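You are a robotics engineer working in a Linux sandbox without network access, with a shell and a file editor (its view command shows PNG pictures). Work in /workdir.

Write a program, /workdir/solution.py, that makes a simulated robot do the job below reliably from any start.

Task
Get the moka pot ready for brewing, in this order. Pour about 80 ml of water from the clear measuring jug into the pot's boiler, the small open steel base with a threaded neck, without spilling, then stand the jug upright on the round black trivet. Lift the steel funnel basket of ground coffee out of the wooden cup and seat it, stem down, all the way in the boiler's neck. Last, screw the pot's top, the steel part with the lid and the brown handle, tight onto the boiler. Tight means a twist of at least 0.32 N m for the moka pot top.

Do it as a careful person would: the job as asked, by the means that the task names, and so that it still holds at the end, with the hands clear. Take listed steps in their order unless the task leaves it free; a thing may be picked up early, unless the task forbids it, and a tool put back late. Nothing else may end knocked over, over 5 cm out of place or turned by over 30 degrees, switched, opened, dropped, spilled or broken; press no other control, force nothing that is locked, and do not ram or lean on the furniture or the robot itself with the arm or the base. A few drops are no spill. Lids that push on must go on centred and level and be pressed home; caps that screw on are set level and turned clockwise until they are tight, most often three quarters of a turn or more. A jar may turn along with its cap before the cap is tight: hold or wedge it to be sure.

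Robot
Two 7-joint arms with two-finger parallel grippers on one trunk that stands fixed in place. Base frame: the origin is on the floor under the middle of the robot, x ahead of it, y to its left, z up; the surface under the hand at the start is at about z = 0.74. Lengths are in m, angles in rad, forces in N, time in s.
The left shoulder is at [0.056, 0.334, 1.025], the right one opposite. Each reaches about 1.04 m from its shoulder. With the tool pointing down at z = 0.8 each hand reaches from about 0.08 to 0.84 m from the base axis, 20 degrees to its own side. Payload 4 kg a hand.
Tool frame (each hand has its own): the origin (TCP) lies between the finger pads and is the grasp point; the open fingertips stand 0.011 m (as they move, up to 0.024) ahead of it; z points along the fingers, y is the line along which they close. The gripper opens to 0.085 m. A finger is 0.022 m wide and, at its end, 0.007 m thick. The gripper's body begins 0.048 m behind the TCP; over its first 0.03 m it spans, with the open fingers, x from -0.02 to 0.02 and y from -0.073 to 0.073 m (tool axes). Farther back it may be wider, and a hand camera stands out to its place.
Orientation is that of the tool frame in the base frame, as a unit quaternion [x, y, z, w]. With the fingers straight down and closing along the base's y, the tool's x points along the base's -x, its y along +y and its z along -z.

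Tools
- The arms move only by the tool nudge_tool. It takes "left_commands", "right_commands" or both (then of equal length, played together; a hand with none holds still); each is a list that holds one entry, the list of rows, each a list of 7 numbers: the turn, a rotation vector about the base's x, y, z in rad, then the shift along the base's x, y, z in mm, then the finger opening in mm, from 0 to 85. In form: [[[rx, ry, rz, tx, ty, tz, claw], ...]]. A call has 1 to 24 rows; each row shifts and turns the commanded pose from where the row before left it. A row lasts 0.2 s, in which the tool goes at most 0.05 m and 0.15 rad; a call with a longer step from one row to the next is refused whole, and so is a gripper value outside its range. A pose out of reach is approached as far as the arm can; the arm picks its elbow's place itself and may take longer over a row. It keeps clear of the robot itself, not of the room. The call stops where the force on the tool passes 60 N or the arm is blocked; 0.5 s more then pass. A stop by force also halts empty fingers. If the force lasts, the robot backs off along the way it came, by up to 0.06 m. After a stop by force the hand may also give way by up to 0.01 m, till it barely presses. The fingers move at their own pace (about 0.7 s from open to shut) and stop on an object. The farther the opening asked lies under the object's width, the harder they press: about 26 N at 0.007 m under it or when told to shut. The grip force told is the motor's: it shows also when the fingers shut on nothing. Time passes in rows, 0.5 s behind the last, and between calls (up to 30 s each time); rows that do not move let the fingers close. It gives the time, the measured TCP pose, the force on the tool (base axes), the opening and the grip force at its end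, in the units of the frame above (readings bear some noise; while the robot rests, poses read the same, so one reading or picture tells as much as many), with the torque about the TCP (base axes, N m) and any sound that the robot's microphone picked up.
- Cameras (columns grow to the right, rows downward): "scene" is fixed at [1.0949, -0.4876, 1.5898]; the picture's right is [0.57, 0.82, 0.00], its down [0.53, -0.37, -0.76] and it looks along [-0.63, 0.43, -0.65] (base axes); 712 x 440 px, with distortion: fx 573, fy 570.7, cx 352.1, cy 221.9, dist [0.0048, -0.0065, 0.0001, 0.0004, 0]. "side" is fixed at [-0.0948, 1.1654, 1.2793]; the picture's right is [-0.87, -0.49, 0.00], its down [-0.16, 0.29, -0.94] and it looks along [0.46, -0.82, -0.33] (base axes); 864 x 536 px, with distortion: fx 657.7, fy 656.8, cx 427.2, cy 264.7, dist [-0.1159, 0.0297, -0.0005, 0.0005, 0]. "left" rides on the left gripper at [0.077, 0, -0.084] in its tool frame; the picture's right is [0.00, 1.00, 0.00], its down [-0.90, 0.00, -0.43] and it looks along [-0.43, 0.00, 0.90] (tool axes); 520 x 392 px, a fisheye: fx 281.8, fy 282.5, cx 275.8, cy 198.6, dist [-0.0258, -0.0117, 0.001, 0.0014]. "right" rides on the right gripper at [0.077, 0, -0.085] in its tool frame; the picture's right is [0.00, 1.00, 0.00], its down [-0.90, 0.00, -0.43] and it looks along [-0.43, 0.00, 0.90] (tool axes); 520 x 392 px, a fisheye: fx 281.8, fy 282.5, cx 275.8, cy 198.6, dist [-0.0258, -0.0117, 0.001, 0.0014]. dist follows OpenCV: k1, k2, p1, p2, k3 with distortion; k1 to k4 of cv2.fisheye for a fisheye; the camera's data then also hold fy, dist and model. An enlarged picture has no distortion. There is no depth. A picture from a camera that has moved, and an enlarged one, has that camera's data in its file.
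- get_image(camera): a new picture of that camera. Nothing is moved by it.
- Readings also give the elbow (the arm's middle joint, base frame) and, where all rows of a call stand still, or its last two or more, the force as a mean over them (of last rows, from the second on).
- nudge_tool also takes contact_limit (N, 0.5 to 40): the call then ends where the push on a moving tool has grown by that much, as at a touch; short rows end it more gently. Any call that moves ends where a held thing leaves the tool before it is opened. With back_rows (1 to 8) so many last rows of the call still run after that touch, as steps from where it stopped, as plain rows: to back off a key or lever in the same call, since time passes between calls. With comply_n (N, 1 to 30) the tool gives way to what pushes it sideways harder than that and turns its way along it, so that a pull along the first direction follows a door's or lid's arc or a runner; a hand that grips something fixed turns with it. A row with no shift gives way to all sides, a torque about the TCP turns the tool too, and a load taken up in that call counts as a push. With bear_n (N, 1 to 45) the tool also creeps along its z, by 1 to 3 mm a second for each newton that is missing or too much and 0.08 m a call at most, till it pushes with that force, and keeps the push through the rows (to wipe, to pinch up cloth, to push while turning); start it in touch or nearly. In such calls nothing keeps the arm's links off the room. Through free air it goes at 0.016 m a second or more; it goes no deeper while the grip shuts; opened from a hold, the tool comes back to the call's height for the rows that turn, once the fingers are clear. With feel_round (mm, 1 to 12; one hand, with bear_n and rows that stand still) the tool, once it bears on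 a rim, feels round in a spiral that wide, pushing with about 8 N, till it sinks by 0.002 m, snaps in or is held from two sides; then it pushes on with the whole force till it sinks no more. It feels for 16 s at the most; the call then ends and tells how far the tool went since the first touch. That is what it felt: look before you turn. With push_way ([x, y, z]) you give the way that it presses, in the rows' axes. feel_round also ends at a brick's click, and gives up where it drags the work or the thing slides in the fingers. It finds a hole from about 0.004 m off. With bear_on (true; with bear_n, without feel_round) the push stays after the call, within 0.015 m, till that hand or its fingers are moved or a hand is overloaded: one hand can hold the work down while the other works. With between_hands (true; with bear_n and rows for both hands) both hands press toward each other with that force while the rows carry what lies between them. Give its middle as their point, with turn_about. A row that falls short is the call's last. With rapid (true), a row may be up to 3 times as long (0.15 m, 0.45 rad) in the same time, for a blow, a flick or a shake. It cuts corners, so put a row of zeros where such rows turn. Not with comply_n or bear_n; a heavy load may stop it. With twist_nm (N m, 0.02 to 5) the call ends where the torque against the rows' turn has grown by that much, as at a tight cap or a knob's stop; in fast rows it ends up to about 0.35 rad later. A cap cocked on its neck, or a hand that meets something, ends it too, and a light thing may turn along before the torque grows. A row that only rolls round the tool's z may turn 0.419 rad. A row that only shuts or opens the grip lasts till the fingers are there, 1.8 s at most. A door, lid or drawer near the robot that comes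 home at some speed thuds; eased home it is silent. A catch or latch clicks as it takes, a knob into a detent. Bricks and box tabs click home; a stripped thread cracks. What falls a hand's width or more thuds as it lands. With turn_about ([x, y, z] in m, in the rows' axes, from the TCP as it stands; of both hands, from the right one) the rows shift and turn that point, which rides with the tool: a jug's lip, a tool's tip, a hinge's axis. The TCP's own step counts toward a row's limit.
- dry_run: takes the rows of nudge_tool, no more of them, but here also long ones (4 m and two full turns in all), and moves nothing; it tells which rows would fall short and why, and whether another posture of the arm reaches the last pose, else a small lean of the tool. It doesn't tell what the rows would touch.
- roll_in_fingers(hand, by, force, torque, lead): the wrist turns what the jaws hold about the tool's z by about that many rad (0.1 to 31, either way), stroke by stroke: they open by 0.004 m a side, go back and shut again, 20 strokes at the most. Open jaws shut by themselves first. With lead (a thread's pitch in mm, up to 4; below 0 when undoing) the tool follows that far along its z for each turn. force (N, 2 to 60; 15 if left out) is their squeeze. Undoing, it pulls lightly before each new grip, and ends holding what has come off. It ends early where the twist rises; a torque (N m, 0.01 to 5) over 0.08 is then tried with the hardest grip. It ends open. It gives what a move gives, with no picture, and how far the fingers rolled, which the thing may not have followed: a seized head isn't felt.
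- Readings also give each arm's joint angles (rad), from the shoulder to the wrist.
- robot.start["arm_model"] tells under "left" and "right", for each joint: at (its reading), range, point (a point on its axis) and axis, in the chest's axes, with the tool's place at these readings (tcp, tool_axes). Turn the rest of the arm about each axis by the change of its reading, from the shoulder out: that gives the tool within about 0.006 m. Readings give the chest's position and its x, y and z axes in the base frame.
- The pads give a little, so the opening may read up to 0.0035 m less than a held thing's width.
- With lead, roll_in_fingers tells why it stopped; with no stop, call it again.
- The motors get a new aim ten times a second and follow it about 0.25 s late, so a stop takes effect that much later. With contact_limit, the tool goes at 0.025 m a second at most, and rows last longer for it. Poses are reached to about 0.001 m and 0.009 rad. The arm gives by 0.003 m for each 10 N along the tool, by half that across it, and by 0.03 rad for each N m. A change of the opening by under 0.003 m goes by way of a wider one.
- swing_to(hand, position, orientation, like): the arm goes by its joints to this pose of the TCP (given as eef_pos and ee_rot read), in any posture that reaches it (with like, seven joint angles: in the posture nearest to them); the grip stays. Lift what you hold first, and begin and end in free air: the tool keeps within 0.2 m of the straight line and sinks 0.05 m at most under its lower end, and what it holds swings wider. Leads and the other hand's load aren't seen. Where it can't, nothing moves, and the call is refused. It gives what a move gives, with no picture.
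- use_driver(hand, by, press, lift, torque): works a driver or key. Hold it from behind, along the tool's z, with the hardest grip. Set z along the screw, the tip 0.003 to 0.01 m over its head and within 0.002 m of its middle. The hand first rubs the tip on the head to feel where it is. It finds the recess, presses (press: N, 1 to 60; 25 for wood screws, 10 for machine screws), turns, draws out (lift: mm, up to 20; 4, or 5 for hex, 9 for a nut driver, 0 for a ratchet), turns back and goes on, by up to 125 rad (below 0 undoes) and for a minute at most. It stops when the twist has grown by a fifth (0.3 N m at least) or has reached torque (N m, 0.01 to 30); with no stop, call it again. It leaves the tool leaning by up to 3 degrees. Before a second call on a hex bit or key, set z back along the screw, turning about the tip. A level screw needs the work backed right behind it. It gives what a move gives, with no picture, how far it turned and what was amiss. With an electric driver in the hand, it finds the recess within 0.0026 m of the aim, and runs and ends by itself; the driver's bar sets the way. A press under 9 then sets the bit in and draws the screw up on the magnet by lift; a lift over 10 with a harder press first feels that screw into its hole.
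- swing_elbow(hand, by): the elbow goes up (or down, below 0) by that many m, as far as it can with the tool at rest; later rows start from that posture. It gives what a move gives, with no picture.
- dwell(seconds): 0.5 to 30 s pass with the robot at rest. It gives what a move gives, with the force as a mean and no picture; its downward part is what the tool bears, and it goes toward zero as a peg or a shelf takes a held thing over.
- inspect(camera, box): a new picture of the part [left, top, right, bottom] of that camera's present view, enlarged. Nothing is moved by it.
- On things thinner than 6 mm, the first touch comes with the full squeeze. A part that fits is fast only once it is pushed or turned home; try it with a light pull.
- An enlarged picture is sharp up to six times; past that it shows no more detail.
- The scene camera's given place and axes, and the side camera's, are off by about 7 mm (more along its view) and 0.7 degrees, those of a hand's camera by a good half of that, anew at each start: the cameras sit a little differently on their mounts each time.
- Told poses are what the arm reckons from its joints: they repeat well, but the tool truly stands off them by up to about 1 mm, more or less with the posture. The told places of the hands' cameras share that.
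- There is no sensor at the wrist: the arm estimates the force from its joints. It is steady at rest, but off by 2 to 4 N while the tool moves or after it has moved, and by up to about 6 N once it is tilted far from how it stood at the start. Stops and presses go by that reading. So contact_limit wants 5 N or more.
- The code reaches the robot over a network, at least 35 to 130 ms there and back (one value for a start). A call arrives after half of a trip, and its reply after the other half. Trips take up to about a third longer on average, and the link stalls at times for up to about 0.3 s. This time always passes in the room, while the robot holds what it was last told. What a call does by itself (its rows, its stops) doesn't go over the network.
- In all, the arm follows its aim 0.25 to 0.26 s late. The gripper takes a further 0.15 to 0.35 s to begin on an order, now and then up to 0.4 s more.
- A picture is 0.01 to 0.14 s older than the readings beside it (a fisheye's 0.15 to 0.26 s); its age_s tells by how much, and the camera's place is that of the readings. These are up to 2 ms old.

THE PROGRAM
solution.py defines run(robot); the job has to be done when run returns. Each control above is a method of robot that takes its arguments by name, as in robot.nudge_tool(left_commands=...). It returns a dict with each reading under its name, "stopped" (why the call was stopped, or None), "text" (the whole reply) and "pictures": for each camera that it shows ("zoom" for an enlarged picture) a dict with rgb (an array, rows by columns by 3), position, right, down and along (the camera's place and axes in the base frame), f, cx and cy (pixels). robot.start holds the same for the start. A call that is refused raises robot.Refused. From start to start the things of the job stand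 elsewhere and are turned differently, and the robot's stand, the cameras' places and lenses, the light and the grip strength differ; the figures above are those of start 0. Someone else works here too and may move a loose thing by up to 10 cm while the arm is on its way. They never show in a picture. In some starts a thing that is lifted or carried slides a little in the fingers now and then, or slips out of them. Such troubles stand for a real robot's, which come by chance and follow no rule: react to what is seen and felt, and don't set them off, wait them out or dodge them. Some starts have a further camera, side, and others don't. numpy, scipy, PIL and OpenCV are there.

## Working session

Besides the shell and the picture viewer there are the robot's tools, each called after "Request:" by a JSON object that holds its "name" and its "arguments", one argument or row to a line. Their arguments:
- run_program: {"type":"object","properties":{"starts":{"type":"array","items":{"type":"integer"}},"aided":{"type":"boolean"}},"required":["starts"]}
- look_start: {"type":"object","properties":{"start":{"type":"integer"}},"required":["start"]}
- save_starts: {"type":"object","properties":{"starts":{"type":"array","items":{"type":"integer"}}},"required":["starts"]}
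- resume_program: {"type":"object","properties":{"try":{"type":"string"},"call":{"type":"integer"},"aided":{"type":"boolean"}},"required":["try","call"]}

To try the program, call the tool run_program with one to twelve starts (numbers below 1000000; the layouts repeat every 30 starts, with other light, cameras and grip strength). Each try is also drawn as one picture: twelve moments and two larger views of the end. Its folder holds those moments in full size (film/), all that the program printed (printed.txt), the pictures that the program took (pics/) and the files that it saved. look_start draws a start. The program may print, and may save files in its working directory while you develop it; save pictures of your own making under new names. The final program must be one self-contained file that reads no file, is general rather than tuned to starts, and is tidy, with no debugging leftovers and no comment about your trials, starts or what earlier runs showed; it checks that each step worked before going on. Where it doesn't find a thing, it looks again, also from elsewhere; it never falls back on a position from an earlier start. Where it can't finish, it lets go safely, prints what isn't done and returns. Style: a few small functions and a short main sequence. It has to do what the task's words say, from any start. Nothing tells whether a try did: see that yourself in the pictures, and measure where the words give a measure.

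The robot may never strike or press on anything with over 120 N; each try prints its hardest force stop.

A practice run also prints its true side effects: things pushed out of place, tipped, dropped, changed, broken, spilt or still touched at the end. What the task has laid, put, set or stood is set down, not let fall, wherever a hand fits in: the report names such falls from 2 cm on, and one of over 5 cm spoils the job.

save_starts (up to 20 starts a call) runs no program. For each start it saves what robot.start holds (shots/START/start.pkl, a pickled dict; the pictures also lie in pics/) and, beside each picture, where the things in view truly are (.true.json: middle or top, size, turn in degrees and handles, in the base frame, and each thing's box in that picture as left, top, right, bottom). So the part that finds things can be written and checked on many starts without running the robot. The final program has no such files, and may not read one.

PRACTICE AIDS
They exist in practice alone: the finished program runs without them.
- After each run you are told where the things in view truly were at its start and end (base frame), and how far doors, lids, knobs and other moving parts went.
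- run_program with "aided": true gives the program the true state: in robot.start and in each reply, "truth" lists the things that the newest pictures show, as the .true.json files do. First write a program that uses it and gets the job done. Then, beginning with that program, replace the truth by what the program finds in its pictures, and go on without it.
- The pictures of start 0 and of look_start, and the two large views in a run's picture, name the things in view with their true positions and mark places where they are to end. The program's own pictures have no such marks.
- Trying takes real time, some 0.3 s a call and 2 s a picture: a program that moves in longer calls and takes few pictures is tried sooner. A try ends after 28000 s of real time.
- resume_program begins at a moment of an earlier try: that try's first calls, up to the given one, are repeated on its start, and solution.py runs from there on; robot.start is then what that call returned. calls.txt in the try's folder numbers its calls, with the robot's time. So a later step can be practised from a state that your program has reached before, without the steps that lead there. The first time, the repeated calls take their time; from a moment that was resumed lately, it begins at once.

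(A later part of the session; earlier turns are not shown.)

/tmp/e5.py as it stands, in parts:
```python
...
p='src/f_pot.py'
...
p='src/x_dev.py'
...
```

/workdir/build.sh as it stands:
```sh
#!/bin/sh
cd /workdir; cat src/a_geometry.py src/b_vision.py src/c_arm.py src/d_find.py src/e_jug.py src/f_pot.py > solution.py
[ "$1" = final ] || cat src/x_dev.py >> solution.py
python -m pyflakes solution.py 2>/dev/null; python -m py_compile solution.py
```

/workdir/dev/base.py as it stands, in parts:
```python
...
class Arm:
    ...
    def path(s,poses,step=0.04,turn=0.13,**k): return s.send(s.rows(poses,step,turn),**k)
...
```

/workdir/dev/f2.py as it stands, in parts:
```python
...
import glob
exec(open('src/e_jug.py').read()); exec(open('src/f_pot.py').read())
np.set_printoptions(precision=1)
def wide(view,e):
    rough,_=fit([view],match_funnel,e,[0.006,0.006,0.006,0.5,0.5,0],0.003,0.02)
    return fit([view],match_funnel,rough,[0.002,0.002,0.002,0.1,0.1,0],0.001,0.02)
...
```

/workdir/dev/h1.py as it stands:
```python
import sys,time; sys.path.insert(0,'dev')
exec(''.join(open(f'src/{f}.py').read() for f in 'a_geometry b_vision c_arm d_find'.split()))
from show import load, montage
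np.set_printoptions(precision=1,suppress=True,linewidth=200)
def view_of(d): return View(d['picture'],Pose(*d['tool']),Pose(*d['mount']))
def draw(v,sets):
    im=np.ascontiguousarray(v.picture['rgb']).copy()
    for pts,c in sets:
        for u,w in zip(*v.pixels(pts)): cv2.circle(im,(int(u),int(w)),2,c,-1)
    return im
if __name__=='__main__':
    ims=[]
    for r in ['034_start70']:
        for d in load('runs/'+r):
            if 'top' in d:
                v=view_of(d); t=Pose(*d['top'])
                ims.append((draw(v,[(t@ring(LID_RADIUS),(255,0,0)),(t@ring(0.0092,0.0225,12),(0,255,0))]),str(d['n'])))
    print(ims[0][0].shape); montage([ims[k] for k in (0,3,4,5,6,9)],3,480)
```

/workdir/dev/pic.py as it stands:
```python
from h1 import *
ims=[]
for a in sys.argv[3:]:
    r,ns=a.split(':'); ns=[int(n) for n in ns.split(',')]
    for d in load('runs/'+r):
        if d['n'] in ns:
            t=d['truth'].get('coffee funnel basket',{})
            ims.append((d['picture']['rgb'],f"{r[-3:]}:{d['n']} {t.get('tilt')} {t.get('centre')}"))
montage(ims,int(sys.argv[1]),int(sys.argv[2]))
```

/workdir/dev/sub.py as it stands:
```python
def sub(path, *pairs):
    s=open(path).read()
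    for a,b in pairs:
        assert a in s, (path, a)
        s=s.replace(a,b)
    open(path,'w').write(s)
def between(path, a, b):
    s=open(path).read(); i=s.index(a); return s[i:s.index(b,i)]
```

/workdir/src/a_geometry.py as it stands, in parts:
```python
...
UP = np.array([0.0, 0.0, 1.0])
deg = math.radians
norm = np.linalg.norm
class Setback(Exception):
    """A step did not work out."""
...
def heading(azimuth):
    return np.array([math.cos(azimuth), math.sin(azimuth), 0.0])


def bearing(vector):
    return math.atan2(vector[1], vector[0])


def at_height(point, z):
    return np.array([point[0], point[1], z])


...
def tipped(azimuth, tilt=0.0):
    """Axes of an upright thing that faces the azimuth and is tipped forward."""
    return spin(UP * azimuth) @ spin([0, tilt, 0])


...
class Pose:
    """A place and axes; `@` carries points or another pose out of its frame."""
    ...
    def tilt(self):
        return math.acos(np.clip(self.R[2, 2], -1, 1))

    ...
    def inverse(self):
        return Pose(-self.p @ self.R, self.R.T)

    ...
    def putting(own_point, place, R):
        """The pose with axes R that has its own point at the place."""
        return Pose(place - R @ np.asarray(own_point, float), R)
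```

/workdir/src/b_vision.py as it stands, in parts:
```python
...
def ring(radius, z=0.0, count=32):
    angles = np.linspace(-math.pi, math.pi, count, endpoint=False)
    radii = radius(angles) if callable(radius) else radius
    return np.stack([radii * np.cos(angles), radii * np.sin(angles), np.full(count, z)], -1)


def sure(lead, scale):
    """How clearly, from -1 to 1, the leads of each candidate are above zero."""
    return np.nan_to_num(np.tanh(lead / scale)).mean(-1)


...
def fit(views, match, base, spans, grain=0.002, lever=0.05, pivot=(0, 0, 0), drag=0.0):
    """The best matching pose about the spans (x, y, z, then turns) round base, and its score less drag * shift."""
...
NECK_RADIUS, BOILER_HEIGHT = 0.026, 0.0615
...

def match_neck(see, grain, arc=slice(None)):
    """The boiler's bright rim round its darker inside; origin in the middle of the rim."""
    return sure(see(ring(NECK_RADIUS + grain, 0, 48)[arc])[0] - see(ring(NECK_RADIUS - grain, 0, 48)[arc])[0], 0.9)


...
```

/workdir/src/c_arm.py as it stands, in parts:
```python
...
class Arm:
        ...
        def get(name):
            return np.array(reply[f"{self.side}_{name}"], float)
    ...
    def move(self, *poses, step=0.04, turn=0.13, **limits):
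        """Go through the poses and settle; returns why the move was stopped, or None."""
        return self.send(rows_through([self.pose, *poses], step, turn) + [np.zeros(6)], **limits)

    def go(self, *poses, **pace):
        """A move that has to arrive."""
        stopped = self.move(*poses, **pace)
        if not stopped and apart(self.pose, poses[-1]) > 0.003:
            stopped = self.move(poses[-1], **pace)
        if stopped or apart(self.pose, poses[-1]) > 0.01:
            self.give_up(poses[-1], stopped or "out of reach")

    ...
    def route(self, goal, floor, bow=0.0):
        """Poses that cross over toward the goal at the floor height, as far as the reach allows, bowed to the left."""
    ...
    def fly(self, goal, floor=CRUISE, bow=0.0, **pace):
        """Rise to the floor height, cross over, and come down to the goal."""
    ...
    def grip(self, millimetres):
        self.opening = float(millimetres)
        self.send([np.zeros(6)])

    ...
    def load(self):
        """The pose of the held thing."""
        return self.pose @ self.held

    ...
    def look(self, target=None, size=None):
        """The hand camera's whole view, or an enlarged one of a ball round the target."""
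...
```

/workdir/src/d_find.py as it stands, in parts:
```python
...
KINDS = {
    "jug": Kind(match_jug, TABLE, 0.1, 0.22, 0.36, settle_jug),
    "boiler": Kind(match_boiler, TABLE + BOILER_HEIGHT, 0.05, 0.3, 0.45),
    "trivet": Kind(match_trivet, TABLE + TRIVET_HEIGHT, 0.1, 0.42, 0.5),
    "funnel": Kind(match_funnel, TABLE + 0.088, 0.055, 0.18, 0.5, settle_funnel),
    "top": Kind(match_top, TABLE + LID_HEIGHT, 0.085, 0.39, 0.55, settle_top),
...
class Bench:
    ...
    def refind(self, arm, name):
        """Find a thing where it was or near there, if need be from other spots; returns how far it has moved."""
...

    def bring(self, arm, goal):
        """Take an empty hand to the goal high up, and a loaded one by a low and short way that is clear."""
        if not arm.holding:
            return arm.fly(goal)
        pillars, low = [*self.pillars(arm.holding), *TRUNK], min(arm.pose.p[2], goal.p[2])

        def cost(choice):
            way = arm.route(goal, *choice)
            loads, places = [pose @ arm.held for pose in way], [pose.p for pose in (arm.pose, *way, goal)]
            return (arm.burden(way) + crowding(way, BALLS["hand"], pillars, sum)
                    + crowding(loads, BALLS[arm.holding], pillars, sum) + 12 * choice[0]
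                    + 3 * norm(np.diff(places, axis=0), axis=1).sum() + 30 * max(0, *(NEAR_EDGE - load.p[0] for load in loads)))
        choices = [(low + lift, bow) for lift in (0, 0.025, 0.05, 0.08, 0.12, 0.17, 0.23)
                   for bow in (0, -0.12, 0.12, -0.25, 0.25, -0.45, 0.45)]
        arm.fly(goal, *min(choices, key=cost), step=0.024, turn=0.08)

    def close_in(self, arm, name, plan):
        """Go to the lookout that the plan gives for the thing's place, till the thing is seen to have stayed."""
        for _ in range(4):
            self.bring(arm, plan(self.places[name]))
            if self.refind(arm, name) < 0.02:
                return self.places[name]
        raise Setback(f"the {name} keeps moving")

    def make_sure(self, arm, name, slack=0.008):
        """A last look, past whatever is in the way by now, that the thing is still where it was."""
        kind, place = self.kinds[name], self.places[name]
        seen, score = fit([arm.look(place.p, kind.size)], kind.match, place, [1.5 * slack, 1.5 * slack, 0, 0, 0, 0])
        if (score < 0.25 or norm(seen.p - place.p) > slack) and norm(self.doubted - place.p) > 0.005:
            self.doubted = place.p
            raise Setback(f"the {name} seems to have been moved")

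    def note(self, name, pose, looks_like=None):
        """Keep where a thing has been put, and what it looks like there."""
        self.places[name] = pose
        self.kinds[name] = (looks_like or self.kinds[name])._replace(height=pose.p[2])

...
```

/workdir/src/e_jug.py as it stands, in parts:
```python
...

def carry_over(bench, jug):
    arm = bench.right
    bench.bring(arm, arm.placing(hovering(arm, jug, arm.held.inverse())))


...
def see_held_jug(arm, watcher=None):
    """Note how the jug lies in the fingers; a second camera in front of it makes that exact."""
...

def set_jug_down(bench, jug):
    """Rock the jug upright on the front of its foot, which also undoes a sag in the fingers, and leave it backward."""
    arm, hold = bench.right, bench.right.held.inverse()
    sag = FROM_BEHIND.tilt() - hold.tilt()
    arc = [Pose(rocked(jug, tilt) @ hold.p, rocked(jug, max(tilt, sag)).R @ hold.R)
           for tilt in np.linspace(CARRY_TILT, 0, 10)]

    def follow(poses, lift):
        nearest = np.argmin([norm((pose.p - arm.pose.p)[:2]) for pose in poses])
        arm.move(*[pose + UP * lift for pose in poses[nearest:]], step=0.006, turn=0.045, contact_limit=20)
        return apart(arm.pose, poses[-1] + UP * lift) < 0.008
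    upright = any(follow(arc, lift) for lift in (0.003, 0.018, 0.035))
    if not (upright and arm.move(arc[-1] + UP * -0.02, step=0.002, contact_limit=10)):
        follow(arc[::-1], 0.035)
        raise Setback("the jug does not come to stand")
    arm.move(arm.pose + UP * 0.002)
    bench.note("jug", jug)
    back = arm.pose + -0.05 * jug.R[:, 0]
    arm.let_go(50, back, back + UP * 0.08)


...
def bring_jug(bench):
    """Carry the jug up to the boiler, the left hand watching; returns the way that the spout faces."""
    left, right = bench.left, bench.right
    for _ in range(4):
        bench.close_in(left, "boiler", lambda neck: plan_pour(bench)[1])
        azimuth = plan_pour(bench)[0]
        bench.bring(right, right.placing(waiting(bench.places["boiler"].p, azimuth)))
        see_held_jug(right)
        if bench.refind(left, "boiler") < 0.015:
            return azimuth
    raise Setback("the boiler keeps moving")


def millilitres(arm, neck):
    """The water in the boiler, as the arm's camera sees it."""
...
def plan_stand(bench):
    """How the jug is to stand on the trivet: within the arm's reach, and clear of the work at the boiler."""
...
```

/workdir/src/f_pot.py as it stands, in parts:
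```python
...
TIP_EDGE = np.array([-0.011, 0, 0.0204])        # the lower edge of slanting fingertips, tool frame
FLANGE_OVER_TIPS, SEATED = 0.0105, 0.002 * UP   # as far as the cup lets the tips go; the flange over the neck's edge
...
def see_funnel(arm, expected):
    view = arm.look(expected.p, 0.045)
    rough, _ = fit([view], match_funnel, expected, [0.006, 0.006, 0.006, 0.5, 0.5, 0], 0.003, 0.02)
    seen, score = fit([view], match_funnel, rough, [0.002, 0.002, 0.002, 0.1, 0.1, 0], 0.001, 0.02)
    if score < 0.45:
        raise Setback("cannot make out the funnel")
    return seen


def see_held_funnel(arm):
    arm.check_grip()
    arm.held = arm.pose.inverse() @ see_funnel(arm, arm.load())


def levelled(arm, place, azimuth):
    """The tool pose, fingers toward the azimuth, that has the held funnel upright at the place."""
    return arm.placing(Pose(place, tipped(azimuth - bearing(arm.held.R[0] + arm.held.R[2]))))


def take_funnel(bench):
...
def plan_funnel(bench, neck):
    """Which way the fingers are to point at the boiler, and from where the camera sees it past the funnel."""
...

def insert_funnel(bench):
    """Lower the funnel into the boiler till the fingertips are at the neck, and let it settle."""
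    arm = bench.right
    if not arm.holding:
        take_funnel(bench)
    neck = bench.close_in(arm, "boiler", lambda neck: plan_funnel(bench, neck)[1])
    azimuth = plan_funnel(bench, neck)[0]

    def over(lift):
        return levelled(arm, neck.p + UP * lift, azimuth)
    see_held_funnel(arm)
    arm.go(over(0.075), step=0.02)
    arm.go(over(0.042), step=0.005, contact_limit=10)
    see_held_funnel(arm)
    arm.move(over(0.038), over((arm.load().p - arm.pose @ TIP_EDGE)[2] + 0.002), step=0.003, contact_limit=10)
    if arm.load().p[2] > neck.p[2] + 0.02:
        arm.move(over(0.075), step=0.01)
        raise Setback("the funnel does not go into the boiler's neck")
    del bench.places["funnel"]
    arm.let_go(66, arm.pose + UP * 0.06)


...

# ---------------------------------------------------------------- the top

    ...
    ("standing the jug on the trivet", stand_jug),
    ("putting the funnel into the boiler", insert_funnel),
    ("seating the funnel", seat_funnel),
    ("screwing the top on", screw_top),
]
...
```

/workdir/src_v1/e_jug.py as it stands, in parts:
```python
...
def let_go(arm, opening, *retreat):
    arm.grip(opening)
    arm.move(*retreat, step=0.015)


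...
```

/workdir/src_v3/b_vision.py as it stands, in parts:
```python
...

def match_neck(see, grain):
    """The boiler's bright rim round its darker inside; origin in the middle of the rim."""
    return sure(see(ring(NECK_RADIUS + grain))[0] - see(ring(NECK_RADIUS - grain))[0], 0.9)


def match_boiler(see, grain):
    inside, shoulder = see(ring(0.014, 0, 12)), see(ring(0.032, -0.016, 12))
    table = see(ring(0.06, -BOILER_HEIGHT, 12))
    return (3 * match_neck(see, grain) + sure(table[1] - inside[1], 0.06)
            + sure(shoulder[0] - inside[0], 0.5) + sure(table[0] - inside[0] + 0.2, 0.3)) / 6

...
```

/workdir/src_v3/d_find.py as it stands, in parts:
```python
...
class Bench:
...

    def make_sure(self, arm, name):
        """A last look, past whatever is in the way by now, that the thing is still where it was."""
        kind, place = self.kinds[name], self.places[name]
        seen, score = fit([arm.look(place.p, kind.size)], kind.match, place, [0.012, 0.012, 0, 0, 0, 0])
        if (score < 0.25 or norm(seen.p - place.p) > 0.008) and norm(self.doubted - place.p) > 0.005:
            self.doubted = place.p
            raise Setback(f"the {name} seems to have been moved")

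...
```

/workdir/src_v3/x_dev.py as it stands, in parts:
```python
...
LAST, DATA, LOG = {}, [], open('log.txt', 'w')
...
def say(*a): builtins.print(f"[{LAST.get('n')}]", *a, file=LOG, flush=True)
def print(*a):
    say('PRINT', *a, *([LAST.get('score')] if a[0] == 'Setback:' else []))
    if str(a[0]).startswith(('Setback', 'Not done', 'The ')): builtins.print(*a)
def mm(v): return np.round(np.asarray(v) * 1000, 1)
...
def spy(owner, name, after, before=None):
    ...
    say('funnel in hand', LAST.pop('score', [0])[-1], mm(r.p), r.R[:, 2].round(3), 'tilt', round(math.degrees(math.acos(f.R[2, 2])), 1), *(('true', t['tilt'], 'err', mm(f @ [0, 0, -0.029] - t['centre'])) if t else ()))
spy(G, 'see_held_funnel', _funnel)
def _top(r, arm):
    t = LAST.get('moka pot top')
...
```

View /tmp/m.png

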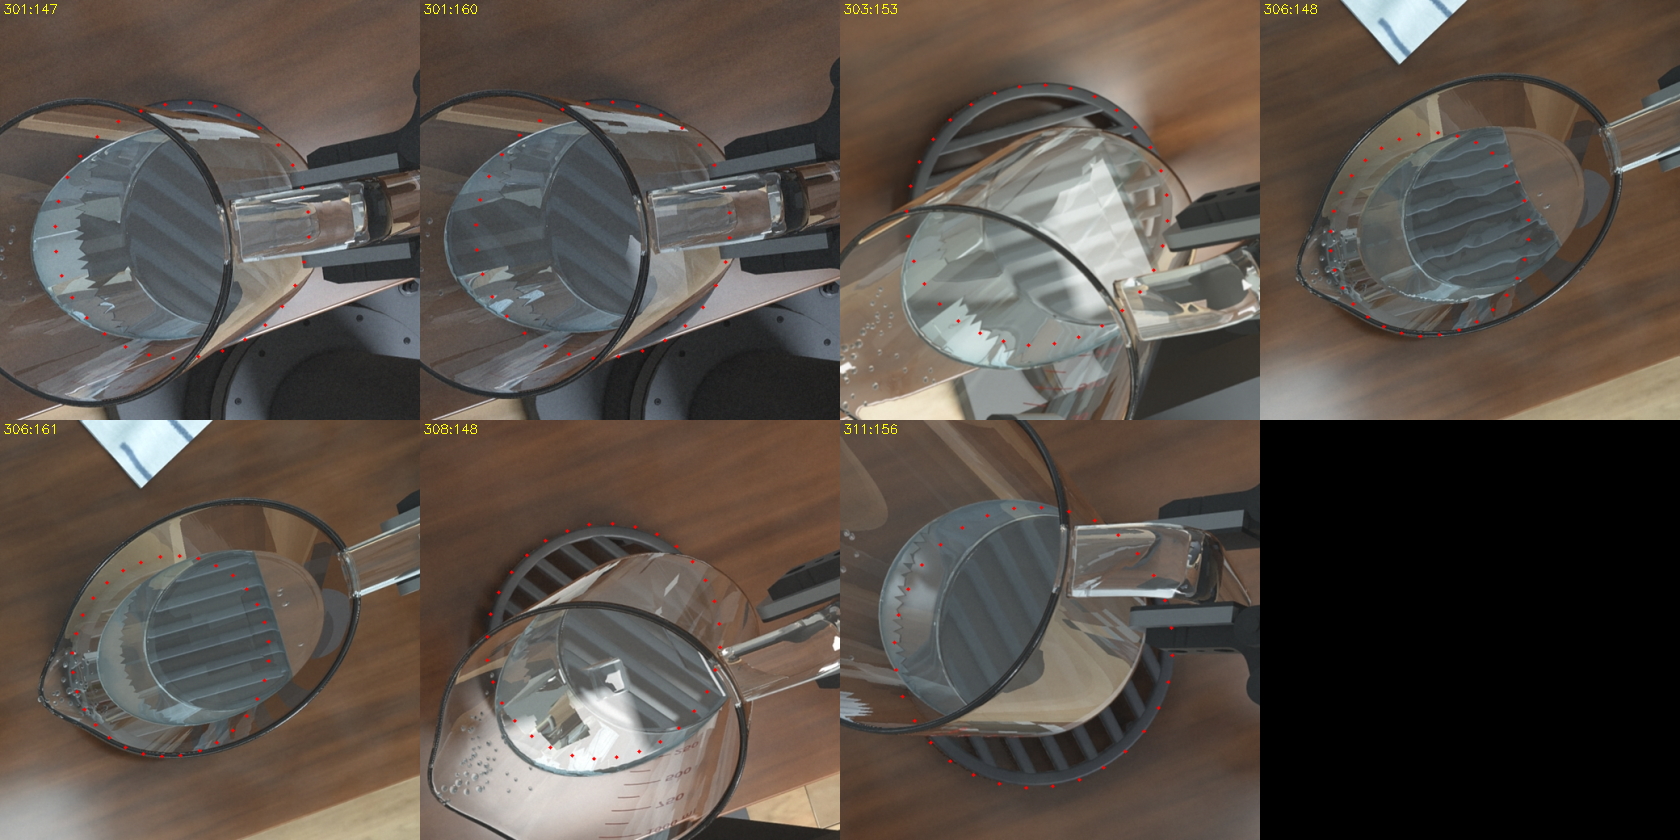

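```bash
cd /workdir; cat > /tmp/e3.py <<'EOF'
import sys; sys.path.insert(0,'dev')
from sub import *
sub('src/b_vision.py',
('''def match_neck(see, grain, arc=slice(None)):
    """The boiler's bright rim round its darker inside; origin in the middle of the rim."""
    return sure(see(ring(NECK_RADIUS + grain, 0, 48)[arc])[0] - see(ring(NECK_RADIUS - grain, 0, 48)[arc])[0], 0.9)
''','''def match_neck(see, grain):
    """The boiler's bright rim round its darker inside; origin in the middle of the rim."""
    return sure(see(ring(NECK_RADIUS + grain))[0] - see(ring(NECK_RADIUS - grain))[0], 0.9)


def match_near_neck(see, grain):
    """From close above: the half of the rim that faces x, whose dark top ends at the bright thread."""
    inner, outer = (see(ring(0.0275 + side * grain, 0, 48)[13:36])[0] for side in (-1, 1))
    return sure(outer - inner, 0.9)
'''))
sub('src/d_find.py',
("def make_sure(self, arm, name, slack=0.008):","def make_sure(self, arm, name):"),
("kind.match, place, [1.5 * slack, 1.5 * slack, 0, 0, 0, 0])\n        if (score < 0.25 or norm(seen.p - place.p) > slack)","kind.match, place, [0.012, 0.012, 0, 0, 0, 0])\n        if (score < 0.25 or norm(seen.p - place.p) > 0.008)"),
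("    def bring(self, arm, goal):\n        \"\"\"Take an empty hand to the goal high up, and a loaded one by a low and short way that is clear.\"\"\"",
 "    def bring(self, arm, goal, short=0.0):\n        \"\"\"Take an empty hand to the goal high up, a loaded one to it or short of it by a low way that is clear.\"\"\""),
("""        choices = [(low + lift, bow) for lift in (0, 0.025, 0.05, 0.08, 0.12, 0.17, 0.23)
                   for bow in (0, -0.12, 0.12, -0.25, 0.25, -0.45, 0.45)]
        arm.fly(goal, *min(choices, key=cost), step=0.024, turn=0.08)
""","""        choice = min(((low + lift, bow) for lift in (0, 0.025, 0.05, 0.08, 0.12, 0.17, 0.23)
                      for bow in (0, -0.12, 0.12, -0.25, 0.25, -0.45, 0.45)), key=cost)
        if not short:
            return arm.fly(goal, *choice, step=0.024, turn=0.08)
        stops = [pose for pose in arm.route(goal, *choice) if norm((pose.p - goal.p)[:2]) > short]
        if stops:
            self.bring(arm, stops[-1])
"""))
J='src/e_jug.py'
sub(J,
("def carry_over(bench, jug):","def carry_over(bench, jug, short=0.0):"),
("arm.held.inverse())))\n","arm.held.inverse())), short)\n"),
(between(J,"    see_held_jug(right)\n    bench.refind(left, \"trivet\")","    set_jug_down(bench, jug)\n    right.go"),
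"""    see_held_jug(right)
    carry_over(bench, plan_stand(bench), short=0.13)
    bench.refind(left, "trivet")
    jug = plan_stand(bench)
    carry_over(bench, jug)
    see_held_jug(right)
"""))
F='src/f_pot.py'
sub(F,
("[0.006, 0.006, 0.006, 0.5, 0.5, 0], 0.003, 0.02)","[0.006, 0.006, 0.006, 0.3, 0.3, 0], 0.003, 0.02)"),
(between(F,"def insert_funnel","# ---------------------------------------------------------------- the top"),
'''def sink_funnel(arm, neck):
    """Lower the funnel till the fingertips are at the neck; says whether it went in without tipping on the rim."""
    for lift in (0.0175, (arm.load().p - arm.pose @ TIP_EDGE)[2] + 0.0025):
        arm.move(arm.pose + (neck + UP * lift - arm.load().p), step=0.002, contact_limit=10)
        see_held_funnel(arm)
        if arm.load().tilt() > deg(3) or arm.load().p[2] > neck[2] + 0.02:
            return False
    return True


def insert_funnel(bench):
    """Line the funnel up over the boiler's neck, lower it and let it settle."""
    arm = bench.right
    if not arm.holding:
        take_funnel(bench)
    boiler = bench.close_in(arm, "boiler", lambda neck: plan_funnel(bench, neck)[1])
    azimuth, neck = plan_funnel(bench, boiler)[0], boiler.p

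    def over(lift):
        return levelled(arm, neck + UP * lift, azimuth)
    see_held_funnel(arm)
    arm.go(over(0.075), step=0.02)
    arm.go(over(0.042), step=0.005, contact_limit=10)
    see_held_funnel(arm)
    seen, score = fit([arm.look(neck, 0.045)], match_near_neck, Pose(neck, tipped(azimuth + math.pi)),
                      [0.004, 0.004, 0, 0, 0, 0], 0.001)
    neck = seen.p if score > 0.5 else neck
    for _ in range(6):
        arm.move(over(0.025), step=0.004, contact_limit=10)
        if sink_funnel(arm, neck):
            del bench.places["funnel"]
            return arm.let_go(66, arm.pose + UP * 0.03)
        neck = neck + 0.001 * heading(bearing(arm.load().R[:, 2]))      # caught on the rim, it leans toward the hole
        arm.move(arm.pose + UP * 0.008, step=0.003)
    arm.go(over(0.075), step=0.01)
    raise Setback("the funnel does not go into the boiler's neck")


def seat_funnel(bench):
    """Put the funnel in, see that it is all the way in, and press its flange home with the fingertips if not."""
    if "funnel" in bench.places:
        insert_funnel(bench)
    arm, home = bench.right, bench.places["boiler"] + SEATED
    for _ in range(3):
        arm.go(Pose.putting(TIP_EDGE, home.p + UP * 0.035, arm.pose.R), step=0.01)
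        funnel = see_funnel(arm, home + UP * 0.004)
        place = at_height(funnel.p, home.p[2])
        if funnel.p[2] < place[2] + 0.004 and funnel.tilt() < deg(5):
            return bench.note("boiler", Pose(place), KINDS["funnel"]._replace(settle=None))
        if funnel.p[2] > place[2] + 0.011 and funnel.tilt() > deg(12):
            bench.note("funnel", funnel)
            break
        arm.grip(50)
        arm.move(Pose.putting(TIP_EDGE, place - UP * 0.005, arm.pose.R), step=0.003, contact_limit=10)
    raise Setback("the funnel does not go all the way in")


'''),
('''    ("putting the funnel into the boiler", insert_funnel),
    ("seating the funnel", seat_funnel),
''','''    ("seating the funnel in the boiler", seat_funnel),
'''))
sub('src/x_dev.py',("spy(G, 'see_held_funnel', _funnel)","spy(G, 'see_held_funnel', _funnel)\nspy(G, 'sink_funnel', lambda r, arm, neck: say('SINK', r, 'aim', mm((neck - LAST['bench'].places['boiler'].p) @ tipped(bearing(arm.pose.R[:, 2])))[:2], 'is', mm((arm.load().p - neck) @ tipped(bearing(arm.pose.R[:, 2]))), 'tilt', (arm.load().R[:, 2] @ tipped(bearing(arm.pose.R[:, 2])) * 57.3)[:2].round(1)))"))
EOF
python /tmp/e3.py && ./build.sh && sed -i 's/0.5,0.5,0\],0.003/0.3,0.3,0],0.003/' dev/f2.py && python dev/f2.py
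```

```text
tart308 214 true  20 | 0.82 tilt 27.4 [8.1 3.2 2.6] | 0.81 tilt 19.2 [ 2.1 -0.6  0.9]
tart308 230 true  34 | 0.88 tilt 24.8 [-14.6  -8.8   0.3] | 0.89 tilt 33.7 [ 0.7 -0.7  2.1]
tart308 238 true  35 | 0.87 tilt 24.5 [-14.5  -9.4  -1.1] | 0.88 tilt 34.7 [ 0.7 -0.6  0.8]
tart308 246 true  36 | 0.88 tilt 28.0 [-16.1  -8.3  -0.8] | 0.89 tilt 35.5 [ 0.  -0.3  0.8]
tart305  61 true  17 | 0.45 tilt  4.6 [-0.3 -4.4  3.5] | 0.80 tilt 17.2 [ 0.4  0.2 -2.1]
tart305  64 true  17 | 0.45 tilt  4.6 [-0.3 -4.4  3.5] | 0.80 tilt 17.0 [ 0.5  0.3 -2.2]
tart307  60 true  23 | 0.37 tilt 17.2 [ 2.1 -1.9  1.3] | 0.76 tilt 22.5 [ 1.1  0.2 -1.5]
tart307  63 true  23 | 0.37 tilt 17.2 [ 2.  -1.7  1.5] | 0.76 tilt 22.7 [ 1.1  0.3 -0.9]
tart308  60 true  18 | 0.39 tilt  9.9 [ 2.8 -0.7  3.6] | 0.78 tilt 17.6 [0.6 0.8 0.1]
tart308  63 true  18 | 0.41 tilt 10.8 [ 3.9 -1.7  5.4] | 0.78 tilt 17.3 [0.3 0.9 0. ]
tart311  61 true  15 | 0.51 tilt 13.0 [-3.5  1.2 -5.1] | 0.74 tilt 14.4 [-0.3 -0.9 -1. ]
tart311  93 true  16 | 0.36 tilt  0.5 [ 5.1 -4.8  2.7] | 0.70 tilt 15.5 [-1.  -0.4 -1.4]
tart311  96 true  16 | 0.36 tilt  1.8 [ 5.  -5.7  2.6] | 0.70 tilt 15.2 [-1.6 -0.3 -2. ]
[22.  26.5]
```

```bash
cd /workdir; python - <<'EOF'
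import sys; sys.path.insert(0,'dev')
from h1 import *
for r in ('037_start304','036_start32'):
  for d in load('runs/'+r):
    t=d['truth'].get('coffee funnel basket')
    if t and t['tilt']>20 and d['n']<400: print(r,d['n'],d['tag'],d['side'],t); break
for d in load('runs/037_start304'):
    if 40<d['n']<70: print(d['n'],d['tag'][-2:],d['side'],end='; ')
EOF
python dev/pic.py 3 600 037_start304:41,56,67; ls runs/037_start304/film | head -20; grep -n "left the tool" -B3 -A3 runs/037_start304/calls.txt | cut -c1-200 | head -20
```

```text
037_start304 51 ['run', 'attempt', 'survey'] right {'name': 'coffee funnel basket', 'centre': [0.742, 0.106, 0.792], 'size': [0.055, 0.055, 0.058], 'yaw': -41.0, 'tilt': 55, 'foot_top_z': [0.746, 0.838]}
036_start32 209 ['run', 'attempt', 'survey'] right {'name': 'coffee funnel basket', 'centre': [0.842, 0.106, 0.792], 'size': [0.055, 0.055, 0.058], 'yaw': -40.0, 'tilt': 54, 'foot_top_z': [0.747, 0.837]}
41 ['take_funnel', 'make_sure'] right; 51 ['attempt', 'survey'] right; 53 ['attempt', 'survey'] left; 55 ['attempt', 'survey'] left; 56 ['scan', 'confirm'] left; 58 ['attempt', 'survey'] right; 60 ['attempt', 'survey'] right; 62 ['attempt', 'survey'] left; 64 ['attempt', 'survey'] left; 66 ['attempt', 'survey'] right; 67 ['scan', 'confirm'] right; 00_0s.png
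01_29s.png
02_45s.png
03_64s.png
04_82s.png
05_100s.png
06_112s.png
07_147s.png
08_169s.png
09_204s.png
10_233s.png
11_273s.png
```

View /tmp/m.png

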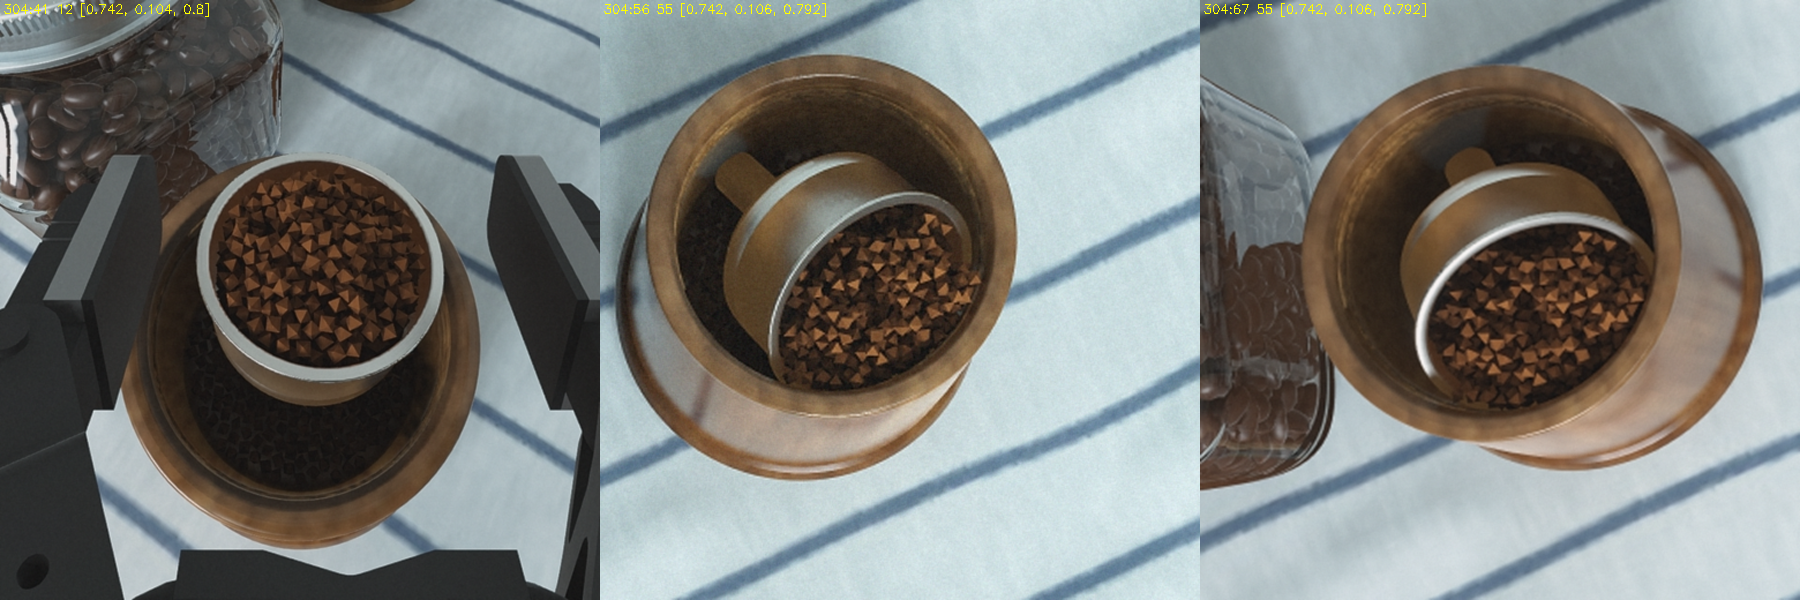

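```bash
cd /workdir; sed -n 38,48p runs/037_start305/calls.txt | cut -c1-200; cat > solution.py <<'EOF'
import numpy as np
def run(robot):
    def go(rows): return robot.nudge_tool(right_commands=[rows])
    def funnel():
        r = robot.get_image(camera='right')
        return [(t['centre'], t['tilt'], t['yaw']) for t in r['truth'] if 'funnel' in t['name']]
    print(funnel(), robot.start['right_grip_width'])
    for h in (20, 35, 50, 65):
        n = int(np.ceil(h / 10))
        go([[0, 0, 0, 0, 0, h / n, 0]] * n + [[0] * 7])
        go([[0, 0, 0, 0, 0, 0, 64]] * 3)
        f = funnel(); print(h, f)
        if f[0][1] > 20: break
        go([[0, 0, 0, 0, 0, -h / n / 2, 64]] * 2 * n + [[0, 0, 0, 0, 0, 0, 64]])
        print(go([[0] * 7])['right_grip_width'])
EOF
```

```text
38 87.3 s nudge_tool
39 87.3 s inspect
40 87.5 s get_image
41 87.6 s inspect
42 87.7 s dry_run
43 90.3 s nudge_tool
44 90.3 s inspect
45 92.5 s nudge_tool
46 94.1 s nudge_tool
47 96.3 s nudge_tool
48 96.3 s inspect
```

```bash
cd /workdir; ls; wc -l src/*.py; cat build.sh; cat solution.py
```

```text
__pycache__
build.sh
dev
pics
runs
shots
solution.py
src
src_v1
src_v2
src_v3
start0
   83 src/a_geometry.py
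  218 src/b_vision.py
  227 src/c_arm.py
  178 src/d_find.py
  260 src/e_jug.py
  367 src/f_pot.py
   94 src/x_dev.py
 1427 total
#!/bin/sh
cd /workdir; cat src/a_geometry.py src/b_vision.py src/c_arm.py src/d_find.py src/e_jug.py src/f_pot.py > solution.py
[ "$1" = final ] || cat src/x_dev.py >> solution.py
python -m pyflakes solution.py 2>/dev/null; python -m py_compile solution.py
import numpy as np
def run(robot):
    def go(rows): return robot.nudge_tool(right_commands=[rows])
    def funnel():
        r = robot.get_image(camera='right')
        return [(t['centre'], t['tilt'], t['yaw']) for t in r['truth'] if 'funnel' in t['name']]
    print(funnel(), robot.start['right_grip_width'])
    for h in (20, 35, 50, 65):
        n = int(np.ceil(h / 10))
        go([[0, 0, 0, 0, 0, h / n, 0]] * n + [[0] * 7])
        go([[0, 0, 0, 0, 0, 0, 64]] * 3)
        f = funnel(); print(h, f)
        if f[0][1] > 20: break
        go([[0, 0, 0, 0, 0, -h / n / 2, 64]] * 2 * n + [[0, 0, 0, 0, 0, 0, 64]])
        print(go([[0] * 7])['right_grip_width'])
```

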